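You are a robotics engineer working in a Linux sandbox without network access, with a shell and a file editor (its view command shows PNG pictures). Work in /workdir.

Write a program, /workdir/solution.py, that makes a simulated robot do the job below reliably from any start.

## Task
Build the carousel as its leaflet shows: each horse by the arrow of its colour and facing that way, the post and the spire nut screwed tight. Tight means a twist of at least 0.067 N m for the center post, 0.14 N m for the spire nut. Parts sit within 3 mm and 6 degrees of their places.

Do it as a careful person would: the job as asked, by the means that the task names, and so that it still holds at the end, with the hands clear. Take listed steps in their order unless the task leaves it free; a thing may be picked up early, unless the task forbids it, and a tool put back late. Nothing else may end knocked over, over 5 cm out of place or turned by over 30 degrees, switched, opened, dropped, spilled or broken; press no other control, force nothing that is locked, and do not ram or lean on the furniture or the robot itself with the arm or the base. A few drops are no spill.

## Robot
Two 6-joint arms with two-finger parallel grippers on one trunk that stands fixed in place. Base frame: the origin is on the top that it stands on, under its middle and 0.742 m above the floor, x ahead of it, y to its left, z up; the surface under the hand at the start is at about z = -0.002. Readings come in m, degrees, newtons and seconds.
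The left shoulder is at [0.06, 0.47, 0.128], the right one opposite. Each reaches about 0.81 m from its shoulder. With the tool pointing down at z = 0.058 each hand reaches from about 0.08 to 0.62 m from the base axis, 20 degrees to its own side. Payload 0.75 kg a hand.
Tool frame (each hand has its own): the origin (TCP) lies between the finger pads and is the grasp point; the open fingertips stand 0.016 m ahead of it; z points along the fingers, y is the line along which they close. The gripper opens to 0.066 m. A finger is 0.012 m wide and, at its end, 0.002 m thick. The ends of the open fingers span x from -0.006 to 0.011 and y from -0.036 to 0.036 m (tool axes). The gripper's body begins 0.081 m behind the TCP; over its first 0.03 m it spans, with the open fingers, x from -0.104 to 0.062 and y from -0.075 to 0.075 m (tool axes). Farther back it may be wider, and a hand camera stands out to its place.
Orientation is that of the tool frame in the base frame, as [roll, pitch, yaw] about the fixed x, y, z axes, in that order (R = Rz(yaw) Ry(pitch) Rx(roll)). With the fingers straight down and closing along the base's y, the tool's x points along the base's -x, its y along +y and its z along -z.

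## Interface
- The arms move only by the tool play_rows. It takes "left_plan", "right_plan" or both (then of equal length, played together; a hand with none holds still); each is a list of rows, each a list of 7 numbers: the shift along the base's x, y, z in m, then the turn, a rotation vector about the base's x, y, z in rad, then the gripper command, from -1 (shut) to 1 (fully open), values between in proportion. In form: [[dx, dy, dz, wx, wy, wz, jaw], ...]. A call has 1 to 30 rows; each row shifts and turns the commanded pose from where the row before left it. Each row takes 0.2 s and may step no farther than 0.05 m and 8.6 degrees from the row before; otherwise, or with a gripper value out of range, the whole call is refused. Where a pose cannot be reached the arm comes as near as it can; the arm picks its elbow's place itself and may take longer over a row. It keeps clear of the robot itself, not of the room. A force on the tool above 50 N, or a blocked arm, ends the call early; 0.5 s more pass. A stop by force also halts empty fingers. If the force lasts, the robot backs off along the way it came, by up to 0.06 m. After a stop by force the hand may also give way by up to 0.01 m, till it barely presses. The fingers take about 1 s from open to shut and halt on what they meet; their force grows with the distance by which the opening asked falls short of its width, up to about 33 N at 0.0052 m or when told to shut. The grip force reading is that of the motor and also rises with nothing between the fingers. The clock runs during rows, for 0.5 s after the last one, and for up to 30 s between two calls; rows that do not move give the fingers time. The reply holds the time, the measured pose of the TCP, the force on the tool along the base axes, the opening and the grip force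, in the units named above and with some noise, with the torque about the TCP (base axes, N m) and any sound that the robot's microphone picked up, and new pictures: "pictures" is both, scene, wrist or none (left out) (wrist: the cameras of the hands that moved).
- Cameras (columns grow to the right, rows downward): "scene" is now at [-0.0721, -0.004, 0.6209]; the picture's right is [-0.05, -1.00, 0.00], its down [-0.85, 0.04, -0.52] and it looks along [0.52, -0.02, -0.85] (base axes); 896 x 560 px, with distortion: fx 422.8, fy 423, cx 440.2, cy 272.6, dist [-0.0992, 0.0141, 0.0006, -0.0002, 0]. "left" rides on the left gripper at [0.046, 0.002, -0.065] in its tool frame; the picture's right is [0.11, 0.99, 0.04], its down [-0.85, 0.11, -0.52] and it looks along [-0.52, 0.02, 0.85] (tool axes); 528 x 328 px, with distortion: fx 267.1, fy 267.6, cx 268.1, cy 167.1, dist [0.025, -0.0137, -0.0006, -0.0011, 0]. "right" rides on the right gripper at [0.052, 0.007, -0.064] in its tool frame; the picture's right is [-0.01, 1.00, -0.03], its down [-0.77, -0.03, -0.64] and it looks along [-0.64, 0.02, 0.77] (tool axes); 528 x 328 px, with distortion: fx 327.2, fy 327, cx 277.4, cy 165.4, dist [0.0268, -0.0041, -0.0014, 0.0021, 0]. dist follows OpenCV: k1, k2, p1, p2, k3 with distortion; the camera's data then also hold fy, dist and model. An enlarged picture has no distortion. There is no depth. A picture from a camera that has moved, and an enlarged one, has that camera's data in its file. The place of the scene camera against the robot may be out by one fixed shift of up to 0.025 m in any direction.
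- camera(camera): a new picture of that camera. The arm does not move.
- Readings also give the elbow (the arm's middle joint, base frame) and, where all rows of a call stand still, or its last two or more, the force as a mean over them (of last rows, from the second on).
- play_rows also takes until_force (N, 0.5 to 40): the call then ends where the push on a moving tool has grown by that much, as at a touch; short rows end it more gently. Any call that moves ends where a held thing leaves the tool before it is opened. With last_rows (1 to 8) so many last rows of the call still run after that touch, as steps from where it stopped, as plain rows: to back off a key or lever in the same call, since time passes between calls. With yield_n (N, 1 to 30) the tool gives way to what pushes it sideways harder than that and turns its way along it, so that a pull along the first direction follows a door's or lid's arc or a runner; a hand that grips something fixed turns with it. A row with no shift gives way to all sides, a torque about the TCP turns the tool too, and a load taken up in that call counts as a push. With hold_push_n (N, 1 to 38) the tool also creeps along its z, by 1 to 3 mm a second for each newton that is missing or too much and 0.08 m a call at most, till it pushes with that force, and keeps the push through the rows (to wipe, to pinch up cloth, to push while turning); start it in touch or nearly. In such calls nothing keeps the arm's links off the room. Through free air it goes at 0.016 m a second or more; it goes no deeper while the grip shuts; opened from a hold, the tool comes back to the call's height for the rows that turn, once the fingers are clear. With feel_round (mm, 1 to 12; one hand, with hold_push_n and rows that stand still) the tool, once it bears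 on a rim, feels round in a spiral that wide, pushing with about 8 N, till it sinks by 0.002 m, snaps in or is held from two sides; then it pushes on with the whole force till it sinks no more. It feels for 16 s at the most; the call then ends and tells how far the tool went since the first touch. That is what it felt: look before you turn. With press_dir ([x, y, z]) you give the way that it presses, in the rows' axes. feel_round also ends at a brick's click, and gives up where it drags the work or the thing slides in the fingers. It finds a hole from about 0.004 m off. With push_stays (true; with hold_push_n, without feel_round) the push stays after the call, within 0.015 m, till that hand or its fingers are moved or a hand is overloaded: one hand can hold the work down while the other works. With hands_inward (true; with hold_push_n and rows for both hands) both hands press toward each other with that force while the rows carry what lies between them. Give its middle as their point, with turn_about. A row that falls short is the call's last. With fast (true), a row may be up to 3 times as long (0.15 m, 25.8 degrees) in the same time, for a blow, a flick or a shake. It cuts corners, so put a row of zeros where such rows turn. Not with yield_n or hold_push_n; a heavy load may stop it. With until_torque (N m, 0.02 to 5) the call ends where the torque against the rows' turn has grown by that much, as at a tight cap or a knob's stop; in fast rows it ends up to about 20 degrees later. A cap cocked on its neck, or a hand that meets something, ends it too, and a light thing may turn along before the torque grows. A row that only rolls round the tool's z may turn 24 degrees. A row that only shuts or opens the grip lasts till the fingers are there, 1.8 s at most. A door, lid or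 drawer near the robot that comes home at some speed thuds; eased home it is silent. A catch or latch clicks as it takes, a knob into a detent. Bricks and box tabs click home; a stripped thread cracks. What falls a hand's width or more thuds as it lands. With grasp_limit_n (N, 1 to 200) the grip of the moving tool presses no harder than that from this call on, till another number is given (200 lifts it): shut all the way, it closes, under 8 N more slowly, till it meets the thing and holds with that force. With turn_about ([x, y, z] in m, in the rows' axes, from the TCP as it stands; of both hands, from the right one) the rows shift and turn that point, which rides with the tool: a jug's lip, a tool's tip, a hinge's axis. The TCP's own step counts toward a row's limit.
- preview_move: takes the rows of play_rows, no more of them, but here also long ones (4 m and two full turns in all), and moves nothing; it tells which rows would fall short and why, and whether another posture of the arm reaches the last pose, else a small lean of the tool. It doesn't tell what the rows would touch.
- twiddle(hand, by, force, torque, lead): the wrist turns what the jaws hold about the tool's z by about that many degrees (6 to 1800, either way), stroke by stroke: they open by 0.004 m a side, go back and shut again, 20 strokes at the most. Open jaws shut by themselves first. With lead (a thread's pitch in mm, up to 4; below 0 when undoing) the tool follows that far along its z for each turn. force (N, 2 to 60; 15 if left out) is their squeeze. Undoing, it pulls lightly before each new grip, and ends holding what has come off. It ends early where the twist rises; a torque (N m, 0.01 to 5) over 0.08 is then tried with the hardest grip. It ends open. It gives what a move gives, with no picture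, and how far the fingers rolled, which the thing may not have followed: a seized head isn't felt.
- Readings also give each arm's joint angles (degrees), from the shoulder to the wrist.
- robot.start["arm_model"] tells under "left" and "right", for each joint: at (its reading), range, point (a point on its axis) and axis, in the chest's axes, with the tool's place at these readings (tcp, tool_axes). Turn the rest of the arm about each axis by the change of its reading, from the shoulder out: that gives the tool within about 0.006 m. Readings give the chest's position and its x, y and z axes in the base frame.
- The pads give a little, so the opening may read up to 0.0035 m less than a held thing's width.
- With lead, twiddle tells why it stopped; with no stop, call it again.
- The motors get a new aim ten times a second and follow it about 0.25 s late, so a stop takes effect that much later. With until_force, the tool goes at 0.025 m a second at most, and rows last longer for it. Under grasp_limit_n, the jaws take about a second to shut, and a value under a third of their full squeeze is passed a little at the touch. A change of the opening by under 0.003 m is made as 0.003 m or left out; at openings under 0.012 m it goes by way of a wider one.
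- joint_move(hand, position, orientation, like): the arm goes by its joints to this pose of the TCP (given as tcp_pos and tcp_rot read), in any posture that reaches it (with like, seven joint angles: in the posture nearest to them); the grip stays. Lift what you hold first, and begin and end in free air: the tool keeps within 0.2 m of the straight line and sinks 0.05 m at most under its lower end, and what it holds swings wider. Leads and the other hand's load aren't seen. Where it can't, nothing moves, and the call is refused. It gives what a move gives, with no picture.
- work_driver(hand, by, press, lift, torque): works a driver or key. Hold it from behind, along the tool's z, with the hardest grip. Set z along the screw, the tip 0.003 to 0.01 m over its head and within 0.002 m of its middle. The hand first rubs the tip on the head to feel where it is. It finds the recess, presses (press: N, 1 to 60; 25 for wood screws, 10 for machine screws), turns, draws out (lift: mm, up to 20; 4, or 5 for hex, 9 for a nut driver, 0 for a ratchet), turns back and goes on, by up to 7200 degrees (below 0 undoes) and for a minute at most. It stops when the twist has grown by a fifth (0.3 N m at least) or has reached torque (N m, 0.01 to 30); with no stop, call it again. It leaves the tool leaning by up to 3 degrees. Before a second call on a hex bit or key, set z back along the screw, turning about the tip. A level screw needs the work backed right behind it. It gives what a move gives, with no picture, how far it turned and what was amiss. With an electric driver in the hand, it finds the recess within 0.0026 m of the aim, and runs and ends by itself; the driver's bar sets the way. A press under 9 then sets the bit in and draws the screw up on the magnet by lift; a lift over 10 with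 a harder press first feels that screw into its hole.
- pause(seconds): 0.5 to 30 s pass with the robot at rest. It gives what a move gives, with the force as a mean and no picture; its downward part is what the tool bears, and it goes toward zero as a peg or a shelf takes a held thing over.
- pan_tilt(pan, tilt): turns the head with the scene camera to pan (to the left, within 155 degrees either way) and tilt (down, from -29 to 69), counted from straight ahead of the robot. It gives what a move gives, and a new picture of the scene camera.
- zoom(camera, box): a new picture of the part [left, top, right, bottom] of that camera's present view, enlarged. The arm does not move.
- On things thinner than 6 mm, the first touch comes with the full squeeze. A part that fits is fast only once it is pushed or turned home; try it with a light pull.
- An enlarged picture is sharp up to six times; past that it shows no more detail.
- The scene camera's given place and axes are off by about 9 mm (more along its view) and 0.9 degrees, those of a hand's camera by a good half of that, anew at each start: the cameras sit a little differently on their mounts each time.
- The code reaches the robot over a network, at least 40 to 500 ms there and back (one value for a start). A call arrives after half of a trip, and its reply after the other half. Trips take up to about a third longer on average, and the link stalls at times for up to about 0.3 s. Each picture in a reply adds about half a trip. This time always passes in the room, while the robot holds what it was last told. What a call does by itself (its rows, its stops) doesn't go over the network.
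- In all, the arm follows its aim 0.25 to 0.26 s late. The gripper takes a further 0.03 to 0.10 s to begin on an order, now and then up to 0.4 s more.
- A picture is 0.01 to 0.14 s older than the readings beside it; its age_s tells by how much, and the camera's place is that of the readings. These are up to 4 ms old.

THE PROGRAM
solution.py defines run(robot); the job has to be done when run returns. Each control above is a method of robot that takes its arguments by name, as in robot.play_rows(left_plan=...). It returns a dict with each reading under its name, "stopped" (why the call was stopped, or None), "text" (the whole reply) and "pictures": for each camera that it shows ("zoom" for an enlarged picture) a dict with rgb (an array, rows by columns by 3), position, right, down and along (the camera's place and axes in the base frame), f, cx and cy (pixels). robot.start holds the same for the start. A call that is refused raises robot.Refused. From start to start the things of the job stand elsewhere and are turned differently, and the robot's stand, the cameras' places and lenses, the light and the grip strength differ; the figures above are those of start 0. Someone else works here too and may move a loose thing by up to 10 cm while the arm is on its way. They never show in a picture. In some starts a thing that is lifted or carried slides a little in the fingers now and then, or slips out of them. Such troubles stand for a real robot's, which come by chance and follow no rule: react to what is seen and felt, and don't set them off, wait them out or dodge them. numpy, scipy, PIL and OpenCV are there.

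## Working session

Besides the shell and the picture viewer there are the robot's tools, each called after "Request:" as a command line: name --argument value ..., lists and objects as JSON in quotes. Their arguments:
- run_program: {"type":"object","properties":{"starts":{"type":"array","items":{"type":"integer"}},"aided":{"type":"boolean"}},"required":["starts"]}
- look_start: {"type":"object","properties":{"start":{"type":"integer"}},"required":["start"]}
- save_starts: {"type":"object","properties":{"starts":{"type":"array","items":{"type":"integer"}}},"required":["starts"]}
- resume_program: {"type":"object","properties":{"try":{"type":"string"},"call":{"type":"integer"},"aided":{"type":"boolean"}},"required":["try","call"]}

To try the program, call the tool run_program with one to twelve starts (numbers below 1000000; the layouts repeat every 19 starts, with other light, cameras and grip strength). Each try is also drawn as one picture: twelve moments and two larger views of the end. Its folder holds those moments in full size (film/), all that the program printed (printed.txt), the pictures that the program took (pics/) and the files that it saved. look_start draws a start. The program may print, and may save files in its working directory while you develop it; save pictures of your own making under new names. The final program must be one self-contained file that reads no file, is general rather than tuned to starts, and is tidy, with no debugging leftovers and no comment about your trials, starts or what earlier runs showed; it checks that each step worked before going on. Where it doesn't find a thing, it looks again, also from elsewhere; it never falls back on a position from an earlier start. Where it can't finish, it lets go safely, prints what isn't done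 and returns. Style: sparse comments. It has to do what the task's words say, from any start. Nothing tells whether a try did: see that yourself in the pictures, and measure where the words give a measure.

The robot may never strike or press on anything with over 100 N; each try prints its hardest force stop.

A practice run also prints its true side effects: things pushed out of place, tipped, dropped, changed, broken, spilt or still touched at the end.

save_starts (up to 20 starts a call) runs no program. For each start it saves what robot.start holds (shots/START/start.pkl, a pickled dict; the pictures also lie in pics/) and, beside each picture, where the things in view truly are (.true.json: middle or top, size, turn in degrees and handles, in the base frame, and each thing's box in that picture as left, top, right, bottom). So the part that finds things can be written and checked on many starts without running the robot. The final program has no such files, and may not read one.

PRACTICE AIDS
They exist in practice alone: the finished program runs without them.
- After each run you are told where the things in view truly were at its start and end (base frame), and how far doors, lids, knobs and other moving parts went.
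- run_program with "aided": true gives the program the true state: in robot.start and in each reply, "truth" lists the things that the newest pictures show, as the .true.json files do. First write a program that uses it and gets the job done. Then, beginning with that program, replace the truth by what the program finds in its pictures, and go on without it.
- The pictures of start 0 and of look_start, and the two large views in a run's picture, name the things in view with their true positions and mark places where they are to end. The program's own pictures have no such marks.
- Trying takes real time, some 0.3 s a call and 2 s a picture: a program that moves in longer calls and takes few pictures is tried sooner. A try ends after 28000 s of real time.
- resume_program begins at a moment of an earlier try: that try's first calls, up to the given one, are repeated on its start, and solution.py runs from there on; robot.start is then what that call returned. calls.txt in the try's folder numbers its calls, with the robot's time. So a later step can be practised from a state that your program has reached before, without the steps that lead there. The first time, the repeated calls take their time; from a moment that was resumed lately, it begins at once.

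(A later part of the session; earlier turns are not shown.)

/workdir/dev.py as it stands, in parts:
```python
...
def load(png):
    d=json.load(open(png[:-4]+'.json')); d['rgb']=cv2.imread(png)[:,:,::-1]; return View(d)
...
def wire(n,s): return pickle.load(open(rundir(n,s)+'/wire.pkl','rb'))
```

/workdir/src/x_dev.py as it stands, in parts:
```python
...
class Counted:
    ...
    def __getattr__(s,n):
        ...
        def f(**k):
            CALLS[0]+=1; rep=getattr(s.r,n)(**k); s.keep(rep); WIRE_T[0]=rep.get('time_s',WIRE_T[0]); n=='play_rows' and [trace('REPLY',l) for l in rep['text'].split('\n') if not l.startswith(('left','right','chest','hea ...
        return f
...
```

```bash
cd /workdir && ls runs | tail -12 && python3 lg.py 038 '*' -b | cut -c1-220 | head -150
```

```text
037_start18
037_start4
038_start19
038_start20
038_start21
038_start22
038_start24
038_start25
038_start26
038_start27
038_start28
038_start31
##038_start19 chi13 chi24 cal@57 1.003  nut:3.3r90
 c94 DROP post 0.00 [287.87 187.17 46.07] |
 c97 MISHAP the post has left the fingers | loc#63 6/40(3 -0 1 1 0 -0)
 c117 MISHAP the post isn't where it was | loc#70 15/53(-9 -0 -1 1 -1 -0)
 c131 MISHAP the post isn't where it was | loc#77 16/0(-4 -4 -0 -2 -0 -0)
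 c145 MISHAP the post isn't where it was |
 c156 MISHAP no hand can bring the post to its place |
 c162 MISHAP no hand can bring the post to its place |
##038_start20 chi7 chi14 cal@57 1.007  nut:4.8l90 (5) st30/90 scr -.2 [.06 .10 .13] post(14)@363 nut:4.7l90
 c393 DROP green 0.50 [193.9 -5.89 206.03] |
 c394 REPLY heard: thud |
 c397 MISHAP the green horse has left the fingers |
 c418 MISHAP no hand can bring the green horse to its place |
 c424 MISHAP no hand can bring the green horse to its place |
 c430 MISHAP no hand can bring the green horse to its place |
 c436 MISHAP no hand can bring the green horse to its place |
 c442 MISHAP no hand can bring the green horse to its place |
##038_start21 chi3 chi19 cal@60 1.002  (4) st0/150 scr .1 [.07 .20 .26] post(9)@285 green@339
 c363 DROP pink 0.00 [130.35 211.87 35.18] |
 c367 MISHAP the pink horse has left the fingers |
 c824 MISHAP the pink horse isn't to be found |
 c1213 MISHAP the pink horse isn't to be found |
 c1610 MISHAP the pink horse isn't to be found |
 c2014 MISHAP the pink horse isn't to be found |
 c2419 MISHAP the pink horse isn't to be found |
##038_start22 chi6 chi39 cal@62 1.007  nut -9,-8,-1/44 nut:4.7r90 (4) st20/104 scr -.5 [-.03 .19 .25] post(11)@343 nut:4.7r90 green@397 pink(6)@449
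 c471 DROP black 1.00 [324.97 78.96 69.97] | black@495 yellow@541 blue@586 white@628 drum@669 nut:4.7r90 disc@724
 c742 REPLY stops so far: 1, the hardest at 50 N |
 c742 REPLY stopped in row 1 (right hand): the force on the tool passed its limit at 50 N (the readings are from after the stop); the commanded pose is now the measured one |
 c742 MISHAP the right arm was stopped in row 1 (right hand): the force on the tool passed its limit at 50 N (the readings are from after the stop); the commanded pose is now the measured one |
 c743 REPLY stops so far: 1, the hardest at 50 N |
 c744 REPLY stops so far: 1, the hardest at 50 N |
 c745 REPLY stops so far: 1, the hardest at 50 N |
 c746 REPLY stops so far: 1, the hardest at 50 N |
 c747 REPLY stops so far: 1, the hardest at 50 N |
 c752 REPLY heard: thud |
 c752 REPLY stops so far: 1, the hardest at 50 N |
 c753 REPLY stops so far: 1, the hardest at 50 N |
 c756 REPLY stops so far: 1, the hardest at 50 N |
 c757 REPLY stops so far: 1, the hardest at 50 N |
 c758 REPLY stops so far: 1, the hardest at 50 N |
 c759 REPLY stops so far: 1, the hardest at 50 N |
 c762 REPLY stops so far: 1, the hardest at 50 N |
 c763 REPLY stops so far: 1, the hardest at 50 N |
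 c764 REPLY stops so far: 1, the hardest at 50 N |
 c765 REPLY stops so far: 1, the hardest at 50 N |
 c766 REPLY stops so far: 1, the hardest at 50 N |
 c768 REPLY stops so far: 1, the hardest at 50 N |
 c769 REPLY stops so far: 1, the hardest at 50 N |
 c770 REPLY stops so far: 1, the hardest at 50 N |
 c771 REPLY stops so far: 1, the hardest at 50 N |
 c773 REPLY stops so far: 1, the hardest at 50 N |
 c774 REPLY stops so far: 1, the hardest at 50 N |
 c775 REPLY stops so far: 1, the hardest at 50 N |
 c777 REPLY stops so far: 1, the hardest at 50 N |
 c778 REPLY stops so far: 1, the hardest at 50 N |
 c779 REPLY stops so far: 1, the hardest at 50 N |
 c780 REPLY stops so far: 1, the hardest at 50 N |
 c782 REPLY stops so far: 1, the hardest at 50 N |
 c783 REPLY stops so far: 1, the hardest at 50 N |
 c784 REPLY stops so far: 1, the hardest at 50 N |
 c785 REPLY stops so far: 1, the hardest at 50 N |
 c788 REPLY stops so far: 1, the hardest at 50 N |
 c789 REPLY stops so far: 1, the hardest at 50 N |
 c790 REPLY stops so far: 1, the hardest at 50 N |
 c791 REPLY stops so far: 1, the hardest at 50 N |
 c794 REPLY stops so far: 1, the hardest at 50 N |
 c795 REPLY stops so far: 1, the hardest at 50 N |
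 c796 REPLY stops so far: 1, the hardest at 50 N |
 c797 REPLY stops so far: 1, the hardest at 50 N |
 c800 REPLY stops so far: 1, the hardest at 50 N |
 c801 REPLY stops so far: 1, the hardest at 50 N |
 c802 REPLY stops so far: 1, the hardest at 50 N |
 c803 REPLY stops so far: 1, the hardest at 50 N |
 c804 REPLY stops so far: 1, the hardest at 50 N |
 c807 REPLY stops so far: 1, the hardest at 50 N |
 c808 REPLY stops so far: 1, the hardest at 50 N |
 c812 REPLY stops so far: 1, the hardest at 50 N |
 c813 REPLY stops so far: 1, the hardest at 50 N |
 c814 REPLY stops so far: 1, the hardest at 50 N |
 c815 REPLY stops so far: 1, the hardest at 50 N |
 c816 REPLY stops so far: 1, the hardest at 50 N |
 c817 REPLY stops so far: 1, the hardest at 50 N |
 c818 REPLY stops so far: 1, the hardest at 50 N |
 c819 REPLY stops so far: 1, the hardest at 50 N |
 c823 REPLY stops so far: 1, the hardest at 50 N |
 c826 REPLY stops so far: 1, the hardest at 50 N |
 c827 REPLY stops so far: 1, the hardest at 50 N | canopy@830
 c831 REPLY stops so far: 1, the hardest at 50 N |
 c832 REPLY stops so far: 1, the hardest at 50 N |
 c833 REPLY stops so far: 1, the hardest at 50 N |
 c839 REPLY stops so far: 1, the hardest at 50 N |
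 c840 REPLY stops so far: 1, the hardest at 50 N |
 c843 REPLY stops so far: 1, the hardest at 50 N |
 c844 REPLY stops so far: 1, the hardest at 50 N |
 c845 REPLY stops so far: 1, the hardest at 50 N |
 c846 REPLY stops so far: 1, the hardest at 50 N |
 c847 REPLY stops so far: 1, the hardest at 50 N |
 c848 REPLY stops so far: 1, the hardest at 50 N |
 c851 REPLY stops so far: 1, the hardest at 50 N |
 c851 DROP collar 0.50 [550.52 142.3 274.85] |
 c852 REPLY heard: thud |
 c852 REPLY stops so far: 1, the hardest at 50 N |
 c853 REPLY stops so far: 1, the hardest at 50 N |
 c854 REPLY stops so far: 1, the hardest at 50 N |
 c854 MISHAP the collar has left the fingers |
 c855 REPLY stops so far: 1, the hardest at 50 N |
 c856 REPLY stops so far: 1, the hardest at 50 N |
 c857 REPLY stops so far: 1, the hardest at 50 N |
 c858 REPLY stops so far: 1, the hardest at 50 N |
 c859 REPLY stops so far: 1, the hardest at 50 N |
 c860 REPLY stops so far: 1, the hardest at 50 N |
 c869 REPLY stops so far: 1, the hardest at 50 N |
 c870 REPLY stops so far: 1, the hardest at 50 N |
 c879 REPLY stops so far: 1, the hardest at 50 N |
 c880 REPLY stops so far: 1, the hardest at 50 N |
 c881 REPLY stops so far: 1, the hardest at 50 N |
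 c887 REPLY stops so far: 1, the hardest at 50 N |
 c888 REPLY stops so far: 1, the hardest at 50 N |
 c889 REPLY stops so far: 1, the hardest at 50 N |
 c893 REPLY stops so far: 1, the hardest at 50 N |
 c894 REPLY stops so far: 1, the hardest at 50 N |
 c895 REPLY stops so far: 1, the hardest at 50 N |
 c896 REPLY stops so far: 1, the hardest at 50 N |
 c899 REPLY stops so far: 1, the hardest at 50 N |
 c900 REPLY stops so far: 1, the hardest at 50 N |
 c901 REPLY stops so far: 1, the hardest at 50 N |
 c902 REPLY stops so far: 1, the hardest at 50 N |
 c903 REPLY stops so far: 1, the hardest at 50 N |
 c904 REPLY stops so far: 1, the hardest at 50 N |
 c905 REPLY stops so far: 1, the hardest at 50 N |
 c908 REPLY stops so far: 1, the hardest at 50 N |
 c909 REPLY stops so far: 1, the hardest at 50 N |
 c913 REPLY stops so far: 1, the hardest at 50 N |
 c914 REPLY stops so far: 1, the hardest at 50 N |
 c915 REPLY stops so far: 1, the hardest at 50 N |
 c919 REPLY stops so far: 1, the hardest at 50 N |
 c922 REPLY stops so far: 1, the hardest at 50 N |
 c923 REPLY stops so far: 1, the hardest at 50 N | collar@926
 c927 REPLY stops so far: 1, the hardest at 50 N |
 c928 REPLY stops so far: 1, the hardest at 50 N | nut:4.7r90
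 c934 REPLY stops so far: 1, the hardest at 50 N |
 c935 REPLY stops so far: 1, the hardest at 50 N |
 c936 REPLY stops so far: 1, the hardest at 50 N |
 c939 REPLY stops so far: 1, the hardest at 50 N |
 c940 REPLY stops so far: 1, the hardest at 50 N |
 c941 REPLY stops so far: 1, the hardest at 50 N |
 c942 REPLY stops so far: 1, the hardest at 50 N |
 c943 REPLY stops so far: 1, the hardest at 50 N |
 c944 REPLY stops so far: 1, the hardest at 50 N |
```

```bash
cd /workdir && sed -i "s/('left','right','chest','head','time'))\]/('left','right','chest','head','time','stops so'))]/" src/x_dev.py && for f in runs/038_*/trace.txt; do grep -v "stops so far" $f > /tmp/t && cat /tmp/t > $f; done; python3 lg.py 038 '*' -b | cut -c1-260 | sed -n '25,200p' | grep -v "no hand can\|to be found"
```

```text
##038_start22 chi6 chi39 cal@62 1.007  nut -9,-8,-1/44 nut:4.7r90 (4) st20/104 scr -.5 [-.03 .19 .25] post(11)@343 nut:4.7r90 green@397 pink(6)@449
 c471 DROP black 1.00 [324.97 78.96 69.97] | black@495 yellow@541 blue@586 white@628 drum@669 nut:4.7r90 disc@724
 c742 REPLY stopped in row 1 (right hand): the force on the tool passed its limit at 50 N (the readings are from after the stop); the commanded pose is now the measured one |
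 c742 MISHAP the right arm was stopped in row 1 (right hand): the force on the tool passed its limit at 50 N (the readings are from after the stop); the commanded pose is now the measured one |
 c752 REPLY heard: thud | canopy@830
 c851 DROP collar 0.50 [550.52 142.3 274.85] |
 c852 REPLY heard: thud |
 c854 MISHAP the collar has left the fingers | collar@926 nut:4.7r90 (4) st20/104 scr .0 [.23 .27 .30] nut(22)@1248
##038_start24 chi15 chi47 cal@56 1.004  nut:8.4r105
 c94 DROP post 0.50 [435.55 31.23 105.21] |
 c95 REPLY heard: thud |
 c97 MISHAP the post has left the fingers |
##038_start25 chi11 chi29 cal@60 1.006  nut 3,-14,-2/43 nut:7.4r90 (4) st20/90 scr -.1 [-.01 -.00 .34] post(14)@329 nut:9.2r90R green(6)@396 pink@438 black@475 yellow@521 blue:3.3l20R blue(8)@602 white@648 drum@691
 c722 DROP disc 0.30 [ 332.74 -214.37 38.73] |
 c726 MISHAP the disc has left the fingers | disc@771
 c791 DROP canopy 0.50 [403.9 -73.05 283.98] |
 c792 REPLY heard: thud |
 c794 MISHAP the canopy has left the fingers |
##038_start26 chi11 chi61 cal@57 1.009  nut 17,-4,-2/43 nut:8.9r90R (5) st30/90 scr -.1 [.01 .01 .10] post(14)@336 green@387 pink@436 g#194 64/66/67(2 -0 1 -0 -0 7) black@476 yellow@523 blue@571 white@613
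 c635 DROP drum 0.00 [179.55 10.73 5.09] | drum@662
 c693 DROP disc 0.00 [ 321.24 -162.61 5.85] |
 c697 MISHAP the disc has left the fingers | loc#285 6/3(5 1 -0 1 -0 0)
 c713 MISHAP the disc isn't where it was | disc@757
 c776 DROP canopy 0.00 [ 99.32 -286.57 6.27] |
 c779 MISHAP the canopy has left the fingers | g#317 0/73(-0 8 1 0 -0 0) canopy@820
 c841 DROP collar 1.00 [314.79 13.14 237.69] |
 c844 MISHAP the collar has left the fingers | collar@865 (4) st30/90 scr .1 [.07 .22 .04] nut(22)@1178
##038_start27 chi5 chi14 cal@61 1.004  nut:2.6r75 (4) st10/136 scr -.1 [.03 .09 .23] post(8)@283 nut:2.6r75 green(6)@351 loc#161 68/42(-1 1 0 -0 1 -1) pink@395 black(7)@460 yellow@505 blue@561
 c586 DROP white 0.80 [ 211.35 -136.42 82.92] |
 c589 MISHAP the white horse has left the fingers |
##038_start28 chi8 chi75 cal@60 1.007  nut:11.6l105
 c97 DROP post 1.00 [ 301.95 -116.39 81.86] | (4) st10/143 scr -.5 [.12 .09 .14] post(10)@344 nut:11.9l105 green@394 pink@433 black@475 yellow@517 blue@567 white@618 drum:3.6l62 drum@663 nut:11.9l105 disc@717 canopy@757 collar@795 nut:11.9l105 (4) st10/136 scr
##038_start31 chi17 chi96 cal@65 1.006  nut 17,3,-2/44 m#52 2/4(0 -1 -0)
 c107 MISHAP the base isn't where it was | (4) st10/143 scr .4 [.13 .04 .30] post(8)@302 green@350 pink@397 black@452 yellow@499 blue:2.6r50 blue@557 white@611
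 c638 DROP drum 1.00 [263.85 -73.29 245.23] |
 c639 REPLY heard: thud |
 c641 MISHAP the drum has left the fingers | drum@653
 c674 DROP disc 1.00 [264.94 -72.65 246. ] |
 c677 MISHAP the disc has left the fingers |
 c916 REPLY stopped in row 5 (right hand): the force on the tool passed its limit at 50 N (the readings are from after the stop); the commanded pose is now the measured one |
 c916 MISHAP the right arm was stopped in row 5 (right hand): the force on the tool passed its limit at 50 N (the readings are from after the stop); the commanded pose is now the measured one | disc(6)@957 canopy@1002 collar@1088 (4) st20/128 scr -.1 [.08 .21 
```

```bash
cd /workdir && awk '{c=substr($1,2)+0} c>=724 && c<=830' runs/038_start22/trace.txt | cut -c1-170
```

```text
c724   marks [#295 0.89 0.77 0.78 n282 st4] [-0.1  -0.31  0.  ] [-0.03 -0.06  0.01] [-0.01  0.57  0.18] [0.69 1.81 0.55]
c724   gauge [#296 0.83 0.76 0.58 n338 st4] [-0.7  -0.2   0.02  0.18  0.27  0.  ] at [-0.59  0.15  0.61] tilt 0.1
c724 CHECKPOINT disc t 1231 cpu 222
c729   spun [#297 0.94 n93 st0] 0.94 0.04
c730   match base [#298 0.68 n257 st0] [290.26  41.33  46.69] yaw 46
c730   arrows [0 1 2 3 0 0] [0.   0.25 1.16 0.62 0.   0.  ] 0
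c731   match disc [#299 0.80 n198 st0] [289.68  41.44 134.9 ] yaw -53
c732   match canopy [#300 0.80 n161 st0] [ 120.46 -234.41  -10.14] yaw 1
c733   match collar [#301 0.00 n0 st0] [469.22  19.48 -10.14] yaw -0
c733 plan canopy 0.77 right lean 40 
c738   locate [#302 0.75 0.83 n280 st1] [-1.91 -0.55  1.12 -0.01 -0.08  0.  ] [ 1.88  0.61 -0.96]
c742 REPLY stopped in row 1 (right hand): the force on the tool passed its limit at 50 N (the readings are from after the stop); the commanded pose is now the measured on
c742 MISHAP the right arm was stopped in row 1 (right hand): the force on the tool passed its limit at 50 N (the readings are from after the stop); the commanded pose is 
c749   spun [#303 0.94 n92 st0] 0.94 -0.01
c750   match base [#304 0.68 n257 st0] [290.26  41.33  46.69] yaw 46
c750   arrows [0 1 2 3 0 0] [0.   0.24 1.19 0.64 0.   0.  ] 0
c751   match canopy [#305 0.00 n0 st0] [ 122.52 -242.17   -9.01] yaw 0
c752 REPLY heard: thud
c754   suggest canopy 0.44 [ 262.53 -467.75   -0.74]
c755   match canopy [#306 0.22 n30 st0] [ 236.12 -464.63  -10.14] yaw 0
c760   suggest canopy 0.24 [ 296.12 -447.93   -0.74]
c761   match canopy [#307 0.96 n27 st0] [ 272.43 -494.06  -10.14] yaw -0
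c786   suggest canopy 0.33 [ 281.34 -450.94   -0.74]
c787   match canopy [#308 0.04 n1 st0] [ 271.56 -481.23  -10.14] yaw -0
c792   suggest canopy 0.68 [ 274.66 -485.4    -0.74]
c793   match canopy [#309 0.77 n148 st0] [ 272.37 -495.95  -10.14] yaw -0
c795 plan canopy 1.35 right lean 50 
c799   locate [#310 0.68 0.79 n253 st2] [ 0.29  1.23 -0.73 -0.04 -0.01 -0.  ] [0.95 2.66 1.05]
c802   gap 21.8 [-0.11  0.09  0.72  0.18  0.01  0.05]
c806   marks [#311 0.76 0.70 n339 st1] [ 0.02 -0.96  0.  ] [-0.65  0.94  0.51] [ 0.05 -1.29  0.21]
c811   marks [#312 0.93 0.71 0.00 n191 st0] [0.02 0.   0.  ] [ 0.22  0.01 -0.24] [-0.   -0.45 -0.11] [0. 0. 0.]
c811   gauge [#313 0.70 0.82 0.75 n266 st7] [-0.81  0.51 -1.16  0.24 -0.18  0.  ] at [ 0.42  0.55 77.01] tilt 0.6
c822   marks [#314 0.87 0.64 0.00 n140 st0] [-0.07 -0.05  0.  ] [ 0.07  0.01 -0.07] [-0.    0.36  0.13] [0. 0. 0.]
c822   gauge [#315 0.74 0.84 0.75 n281 st5] [ 0.26  0.03 -0.09  0.01  0.07  0.  ] at [-0.43  0.44 56.04] tilt 0.4
c825   marks [#316 0.68 0.74 n172 st2] [-0.07  0.32 -0.  ] [ 0.06 -0.   -0.3 ] [0.09 1.47 0.33]
c825   gauge [#317 0.51 0.73 n118 st0] [ 0.07  0.07 -0.03  0.15  0.22  0.  ] at [ 0.    0.93 -0.42] tilt 0.5
c830   marks [#318 0.63 0.71 0.67 n295 st4] [ 0.02 -0.19 -0.  ] [ 0.6   0.06 -0.71] [-0.05  0.63  0.4 ] [1.08 0.56 0.07]
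c830   gauge [#319 0.67 0.73 0.69 n318 st3] [ 0.31 -0.52 -0.05 -0.4   0.04 -0.  ] at [ 0.32  0.41 -0.47] tilt 0.2
c830 CHECKPOINT canopy t 1464 cpu 236
```

```bash
cd /workdir && sed -n '733,756p' runs/038_start22/calls.txt | cut -c1-260; python3 - <<'E'
import pickle,numpy as np
np.set_printoptions(precision=3,suppress=True,linewidth=200)
W=pickle.load(open('runs/038_start22/wire.pkl','rb'))
for i in range(733,754):
    n,k,r=W[i]
    if n=='play_rows':
        p=np.array(k.get('right_plan',k.get('left_plan')))
        print(i+1,list(k)[0],len(p),p[:,:3].sum(0),p[-1,6].round(2),r['right_tcp_pos'],r['right_force'],r['right_finger_gap'],r['right_finger_force'],r['time_s'])
E
ls runs/038_start22/pics | sed -n '1,3p'; ls runs/038_start22/pics | wc -l; cat runs/038_start22/printed.txt
```

```text
733 1247.7 s zoom
734 1251.4 s play_rows
735 1255.6 s play_rows
736 1259.8 s play_rows
737 1259.9 s zoom
738 1260.1 s zoom
739 1262.6 s play_rows
740 1265.2 s play_rows
741 1266.6 s play_rows
742 1267.5 s play_rows
743 1268.5 s play_rows
744 1269.8 s play_rows
745 1274.0 s play_rows
746 1278.3 s play_rows
747 1282.5 s play_rows
748 1282.6 s camera
749 1283.0 s zoom
750 1283.6 s zoom
751 1284.0 s zoom
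752 1286.4 s play_rows
753 1291.0 s play_rows
754 1291.1 s camera
755 1291.5 s zoom
756 1296.2 s play_rows
734 right_plan 2 [0. 0. 0.] 0.05 [0.2912, -0.485, 0.3276] [6.9, 1.4, 2.8] 0.0337 0.0 1251.4
735 right_plan 18 [-0.017  0.16  -0.152] 0.05 [0.272, -0.3254, 0.182] [1.6, -1.0, 7.3] 0.0337 0.1 1255.6
736 right_plan 18 [-0.124  0.073 -0.102] 0.05 [0.1481, -0.2523, 0.0782] [2.1, 0.2, 5.8] 0.0337 0.0 1259.8
739 right_plan 8 [-0.013  0.01  -0.019] 0.05 [0.1347, -0.2414, 0.0598] [2.6, -0.3, 6.8] 0.0337 0.0 1262.6
740 right_plan 10 [-0.008  0.009 -0.015] 0.05 [0.1263, -0.2322, 0.0443] [3.9, 0.1, 7.6] 0.0337 0.1 1265.2
741 right_plan 4 [0.004 0.001 0.005] 0.05 [0.1268, -0.2327, 0.0441] [-6.2, -5.3, -2.6] 0.0337 0.0 1266.6
742 right_plan 2 [0. 0. 0.] -1.0 [0.1267, -0.2319, 0.0454] [2.2, 0.9, 1.3] 0.0211 33.1 1267.5
743 left_plan 2 [0. 0. 0.] 1.0 [0.127, -0.2315, 0.0455] [2.8, 3.1, 0.6] 0.0238 0.0 1268.5
744 right_plan 2 [0. 0. 0.] -1.0 [0.1275, -0.2313, 0.0453] [3.4, 0.5, 0.7] 0.0211 33.3 1269.8
745 right_plan 18 [ 0.019 -0.021  0.039] -1.0 [0.1446, -0.255, 0.0786] [-1.5, 0.8, -11.7] 0.0211 32.1 1274.0
746 right_plan 18 [ 0.129 -0.09   0.117] -1.0 [0.2759, -0.3405, 0.1916] [0.1, 1.2, -9.4] 0.0211 32.7 1278.3
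747 right_plan 18 [ 0.008 -0.146  0.133] -1.0 [0.2865, -0.4881, 0.3283] [0.5, 2.1, -9.0] 0.0211 33.5 1282.5
752 right_plan 2 [0. 0. 0.] 1.0 [0.2865, -0.4881, 0.3283] [0.9, -1.7, -7.1] 0.066 0.2 1286.4
753 right_plan 20 [-0.172  0.207 -0.079] 1.0 [0.1147, -0.2816, 0.2558] [-1.2, -4.4, -2.4] 0.066 0.0 1291.0
000_left.json
000_left.png
000_right.json
1174
Trying again: the right arm was stopped in row 1 (right hand): the force on the tool passed its limit at 50 N (the readings are from after the stop); the commanded pose is now the measured one.
Trying again: the collar has left the fingers.
The carousel is built.
```

```bash
cd /workdir && cat fv.py && python3 fv.py 038 22 300 302 305 306 309
```

```text
import sys,glob,cv2,numpy as np
# fv.py RUN START ids... -> v/a.png
d=glob.glob('runs/%03d_start%s'%(int(sys.argv[1]),sys.argv[2]))[0]; ims=[]
for n in sys.argv[3:]:
    im=cv2.imread(d+'/fits/%03d.jpg'%int(n)); ims+=np.split(im,im.shape[1]//420,1)
c=min(len(ims),4 if len(ims)<=12 else 6)
while len(ims)%c: ims.append(ims[0]*0)
im=np.vstack([np.hstack(ims[i:i+c]) for i in range(0,len(ims),c)])
if im.shape[1]>1700: im=cv2.resize(im,None,fx=1700/im.shape[1],fy=1700/im.shape[1],interpolation=cv2.INTER_AREA)
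cv2.imwrite('v/a.png',im)
```

View /workdir/v/a.png

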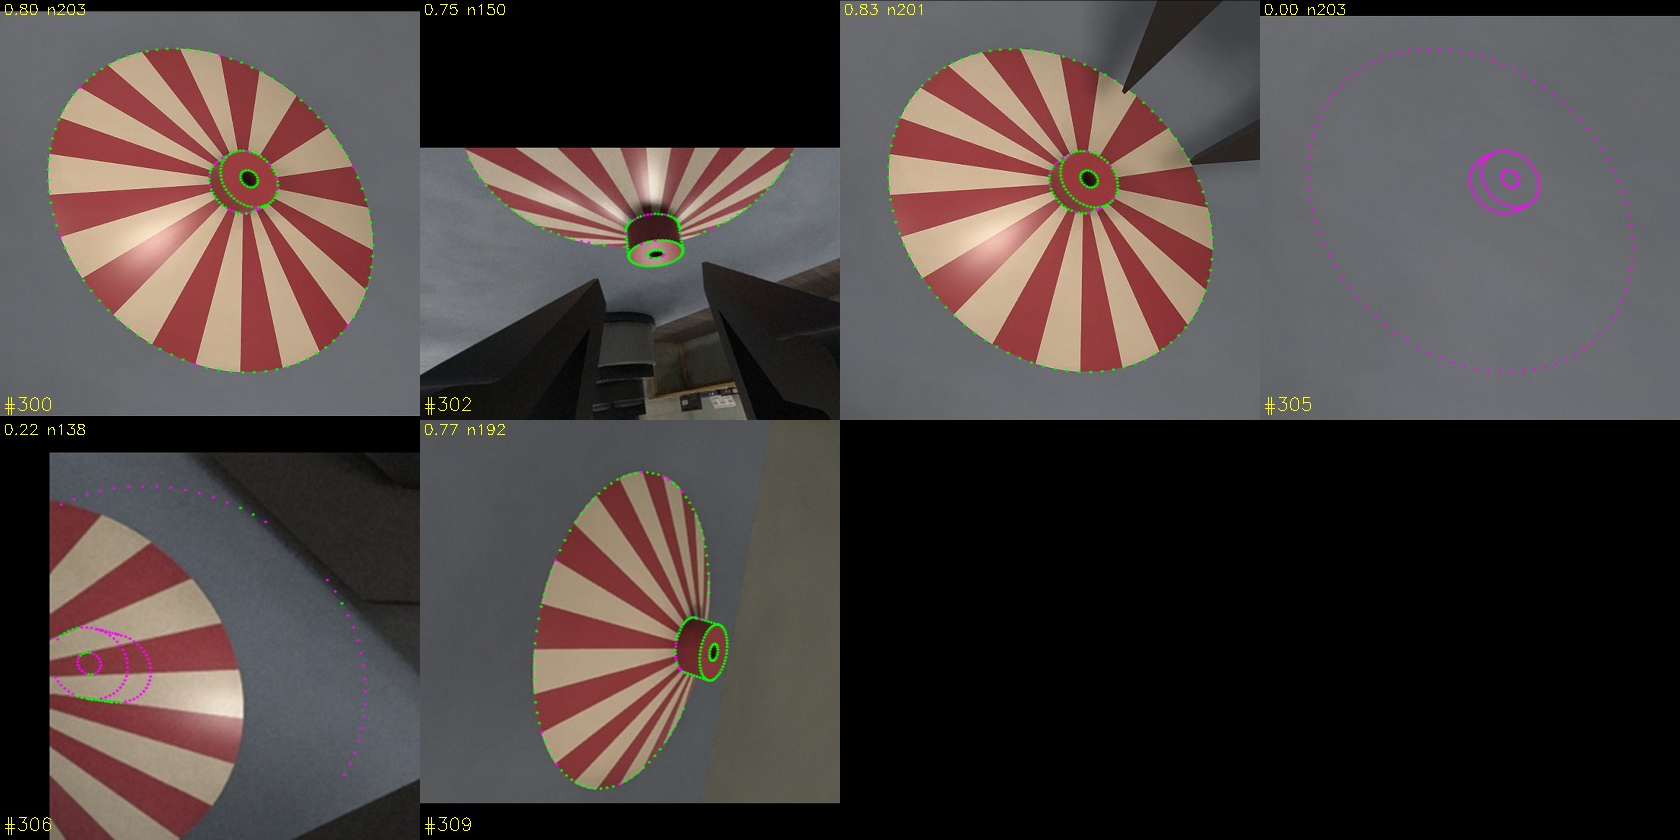

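```bash
cd /workdir
awk '{c=substr($1,2)+0} c>=672 && c<=960' runs/038_start31/trace.txt | grep -v "match\|suggest\|arrows" | cut -c1-170; awk '{c=substr($1,2)+0} c>=672 && c<=700' runs/038_start31/trace.txt | cut -c1-150;  awk '{c=substr($1,2)+0} c>=880 && c<=916' runs/038_start31/trace.txt | cut -c1-150; cat runs/038_start31/printed.txt
```

```text
c673   marks [#266 0.73 0.78 n255 st2] [ 1.   -0.32  0.  ] [-2.32  0.61  0.41] [ 0.38 -0.22 -0.79]
c674 DROP disc 1.00 [264.94 -72.65 246.  ]
c677 MISHAP the disc has left the fingers
c685   spun [#267 0.93 n92 st0] 0.93 0.00
c756   seated disc [ 0.11 -0.29  0.01] [0.]
c835 MISHAP the base isn't to be found
c892 plan disc 0.52 right lean 20 
c896   locate [#344 0.61 0.75 n255 st1] [ 1.17  1.05 -1.09 -0.46  0.02 -0.  ] [-1.52  0.49 -0.05]
c900   gap 20.5 [-0.21 -0.28  0.93 -0.01 -0.1   0.24]
c905   marks [#345 0.00 0.90 n106 st31] [-6.3   1.68  0.  ] [0. 0. 0.] [-1.8   0.58 -1.99]
c909   marks [#346 0.00 0.88 0.00 n104 st1] [ 0.04  0.3  -0.  ] [0. 0. 0.] [-0.01 -1.21 -0.31] [0. 0. 0.]
c909   gauge [#347 0.65 0.93 0.67 n211 st4] [ 0.13 -0.36  1.1   0.22 -0.12 -0.  ] at [ 0.1  -0.04 97.54] tilt 0.6
c914   marks [#348 0.00 0.80 0.00 n15 st0] [-0.   -0.14 -0.  ] [0. 0. 0.] [-0.02 -0.3  -0.04] [0. 0. 0.]
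c914   gauge [#349 0.69 0.83 0.66 n251 st5] [ 0.21 -0.21  0.14 -0.18 -0.03 -0.  ] at [ 0.59  0.61 77.67] tilt 0.2
c916 REPLY stopped in row 5 (right hand): the force on the tool passed its limit at 50 N (the readings are from after the stop); the commanded pose is now the measured on
c916 MISHAP the right arm was stopped in row 5 (right hand): the force on the tool passed its limit at 50 N (the readings are from after the stop); the commanded pose is 
c924   spun [#350 0.69 n108 st8] 0.16 22.34
c935 plan disc 0.04 right lean 20 
c938   marks [#362 0.68 0.84 n249 st3] [ 1.21 -0.43 -0.  ] [-2.52  0.66  0.23] [ 0.5  -0.18 -0.72]
c942   marks [#363 0.78 0.63 0.00 n113 st0] [-0.   -0.17  0.  ] [ 0.29 -0.09 -0.31] [-0.02 -0.   -0.05] [0. 0. 0.]
c942   gauge [#364 0.74 0.78 0.75 n229 st2] [ 1.05  1.13 -1.41  0.38 -0.15  0.  ] at [-1.17 -1.06 95.92] tilt 0.2
c948   marks [#365 0.00 0.61 0.00 n85 st0] [-0.92  0.16  0.  ] [0. 0. 0.] [-0.17 -0.31 -0.03] [0. 0. 0.]
c948   gauge [#366 0.75 0.80 0.74 n261 st2] [ 0.07 -0.22  0.15 -0.14  0.18 -0.  ] at [ 1.55  0.07 79.09] tilt 0.3
c952   marks [#367 0.00 0.58 n70 st2] [ 0.18 -0.84 -0.  ] [0. 0. 0.] [-0.79 -1.55 -0.4 ]
c952   gauge [#368 0.80 0.67 n200 st5] [0.04 0.09 0.3  0.04 0.06 0.  ] at [1.05 1.61 0.78] tilt 0.2
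c957   marks [#369 0.00 0.78 0.83 n190 st0] [ 0.   -0.07 -0.  ] [0. 0. 0.] [-0.29 -0.55 -0.27] [-0.27  0.33 -0.28]
c957   gauge [#370 0.71 0.64 0.74 n363 st14] [-0.09 -0.1  -0.35  0.15  0.21  0.  ] at [0.96 1.51 0.43] tilt 0.1
c957 CHECKPOINT disc t 2076 cpu 236
c673   marks [#266 0.73 0.78 n255 st2] [ 1.   -0.32  0.  ] [-2.32  0.61  0.41] [ 0.38 -0.22 -0.79]
c674 DROP disc 1.00 [264.94 -72.65 246.  ]
c677 MISHAP the disc has left the fingers
c685   spun [#267 0.93 n92 st0] 0.93 0.00
c686   match base [#268 0.28 n161 st0] [262.86 -72.26  54.26] yaw 54
c687   match holder [#269 0.61 n109 st0] [415.77  21.06  -5.85] yaw 85
c688   match nut [#270 0.03 n5 st0] [ 436.41 -102.27    5.27] yaw 82
c688   suggest base 0.42 [424.69 -89.19  21.14]
c689   match base [#271 0.12 n73 st0] [420.26 -73.3   54.26] yaw 36
c689   suggest base 0.40 [229.92 -57.78  21.14]
c690   match base [#272 0.31 n192 st0] [262.83 -72.23  54.26] yaw -6
c690   suggest base 0.31 [ 398.1  -170.71   21.14]
c691   match base [#273 0.07 n39 st1] [ 437.34 -160.95   54.26] yaw 19
c691   suggest base 0.25 [ 326.42 -119.97   21.14]
c692   match base [#274 0.09 n54 st0] [ 358.18 -123.45   54.26] yaw 54
c693   match disc [#275 0.07 n17 st0] [ 352.11 -123.59  146.47] yaw 54
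c693   suggest disc 0.40 [ 336.64 -108.7     2.4 ]
c694   match disc [#276 0.12 n24 st0] [ 339.37 -105.94   -5.85] yaw 0
c694   suggest disc 0.38 [381.06 -27.2    2.4 ]
c695   match disc [#277 0.08 n19 st0] [377.68  -8.68  -5.85] yaw -0
c695   suggest disc 0.31 [259.62 -65.84   2.4 ]
c696   match disc [#278 0.22 n56 st0] [263.19 -71.71  -5.85] yaw 1
c696   suggest disc 0.45 [561.12 -98.52  62.51]
c697   match disc [#279 0.14 n32 st0] [541.91 -84.79  54.26] yaw -1
c697   suggest disc 0.43 [345.43 -72.4   62.51]
c698   match disc [#280 0.12 n25 st0] [320.98 -76.53  54.26] yaw -2
c698   suggest disc 0.43 [532.5  161.44  62.51]
c699   match disc [#281 0.22 n48 st0] [542.09 131.7   54.26] yaw -1
c699   suggest disc 0.38 [595.71 -13.77  62.51]
c700   match disc [#282 0.20 n25 st0] [589.12 -33.41  54.26] yaw -0
c700   suggest nut 0.41 [226.13 -70.44   5.02]
c880   match base [#339 0.01 n1 st0] [ 261.52 -199.39   54.26] yaw 56
c880   suggest base 0.31 [ 210.01 -220.     21.14]
c881   match base [#340 0.04 n6 st1] [ 252.51 -228.91   54.26] yaw 58
c887   suggest base 0.48 [ 222.19 -130.37   21.14]
c888   match base [#341 0.19 n25 st0] [255.11 -78.8   54.26] yaw 38
c888   suggest base 0.39 [ 386.29 -113.98   21.14]
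c889   match base [#342 0.04 n4 st0] [ 374.99 -104.04   54.26] yaw 53
c889   suggest base 0.38 [280.29 -52.12  21.14]
c890   match base [#343 0.79 n78 st0] [270.61 -81.82  54.25] yaw -28
c890   arrows [0 0 0 0 0 0] [0. 0. 0. 0. 0. 0.] 0
c892 plan disc 0.52 right lean 20 
c896   locate [#344 0.61 0.75 n255 st1] [ 1.17  1.05 -1.09 -0.46  0.02 -0.  ] [-1.52  0.49 -0.05]
c900   gap 20.5 [-0.21 -0.28  0.93 -0.01 -0.1   0.24]
c905   marks [#345 0.00 0.90 n106 st31] [-6.3   1.68  0.  ] [0. 0. 0.] [-1.8   0.58 -1.99]
c909   marks [#346 0.00 0.88 0.00 n104 st1] [ 0.04  0.3  -0.  ] [0. 0. 0.] [-0.01 -1.21 -0.31] [0. 0. 0.]
c909   gauge [#347 0.65 0.93 0.67 n211 st4] [ 0.13 -0.36  1.1   0.22 -0.12 -0.  ] at [ 0.1  -0.04 97.54] tilt 0.6
c914   marks [#348 0.00 0.80 0.00 n15 st0] [-0.   -0.14 -0.  ] [0. 0. 0.] [-0.02 -0.3  -0.04] [0. 0. 0.]
c914   gauge [#349 0.69 0.83 0.66 n251 st5] [ 0.21 -0.21  0.14 -0.18 -0.03 -0.  ] at [ 0.59  0.61 77.67] tilt 0.2
c916 REPLY stopped in row 5 (right hand): the force on the tool passed its limit at 50 N (the readings are from after the stop); the commanded pose is
c916 MISHAP the right arm was stopped in row 5 (right hand): the force on the tool passed its limit at 50 N (the readings are from after the stop); th
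Trying again: the base isn't where it was.
Trying again: the drum has left the fingers.
Trying again: the disc has left the fingers.
Trying again: the base isn't to be found.
Trying again: the right arm was stopped in row 5 (right hand): the force on the tool passed its limit at 50 N (the readings are from after the stop); the commanded pose is now the measured one.
The carousel is built.
```

```bash
cd /workdir && python3 fv.py 038 31 268 272 343 345 346 348 349 365
```

```text
(no output)
```

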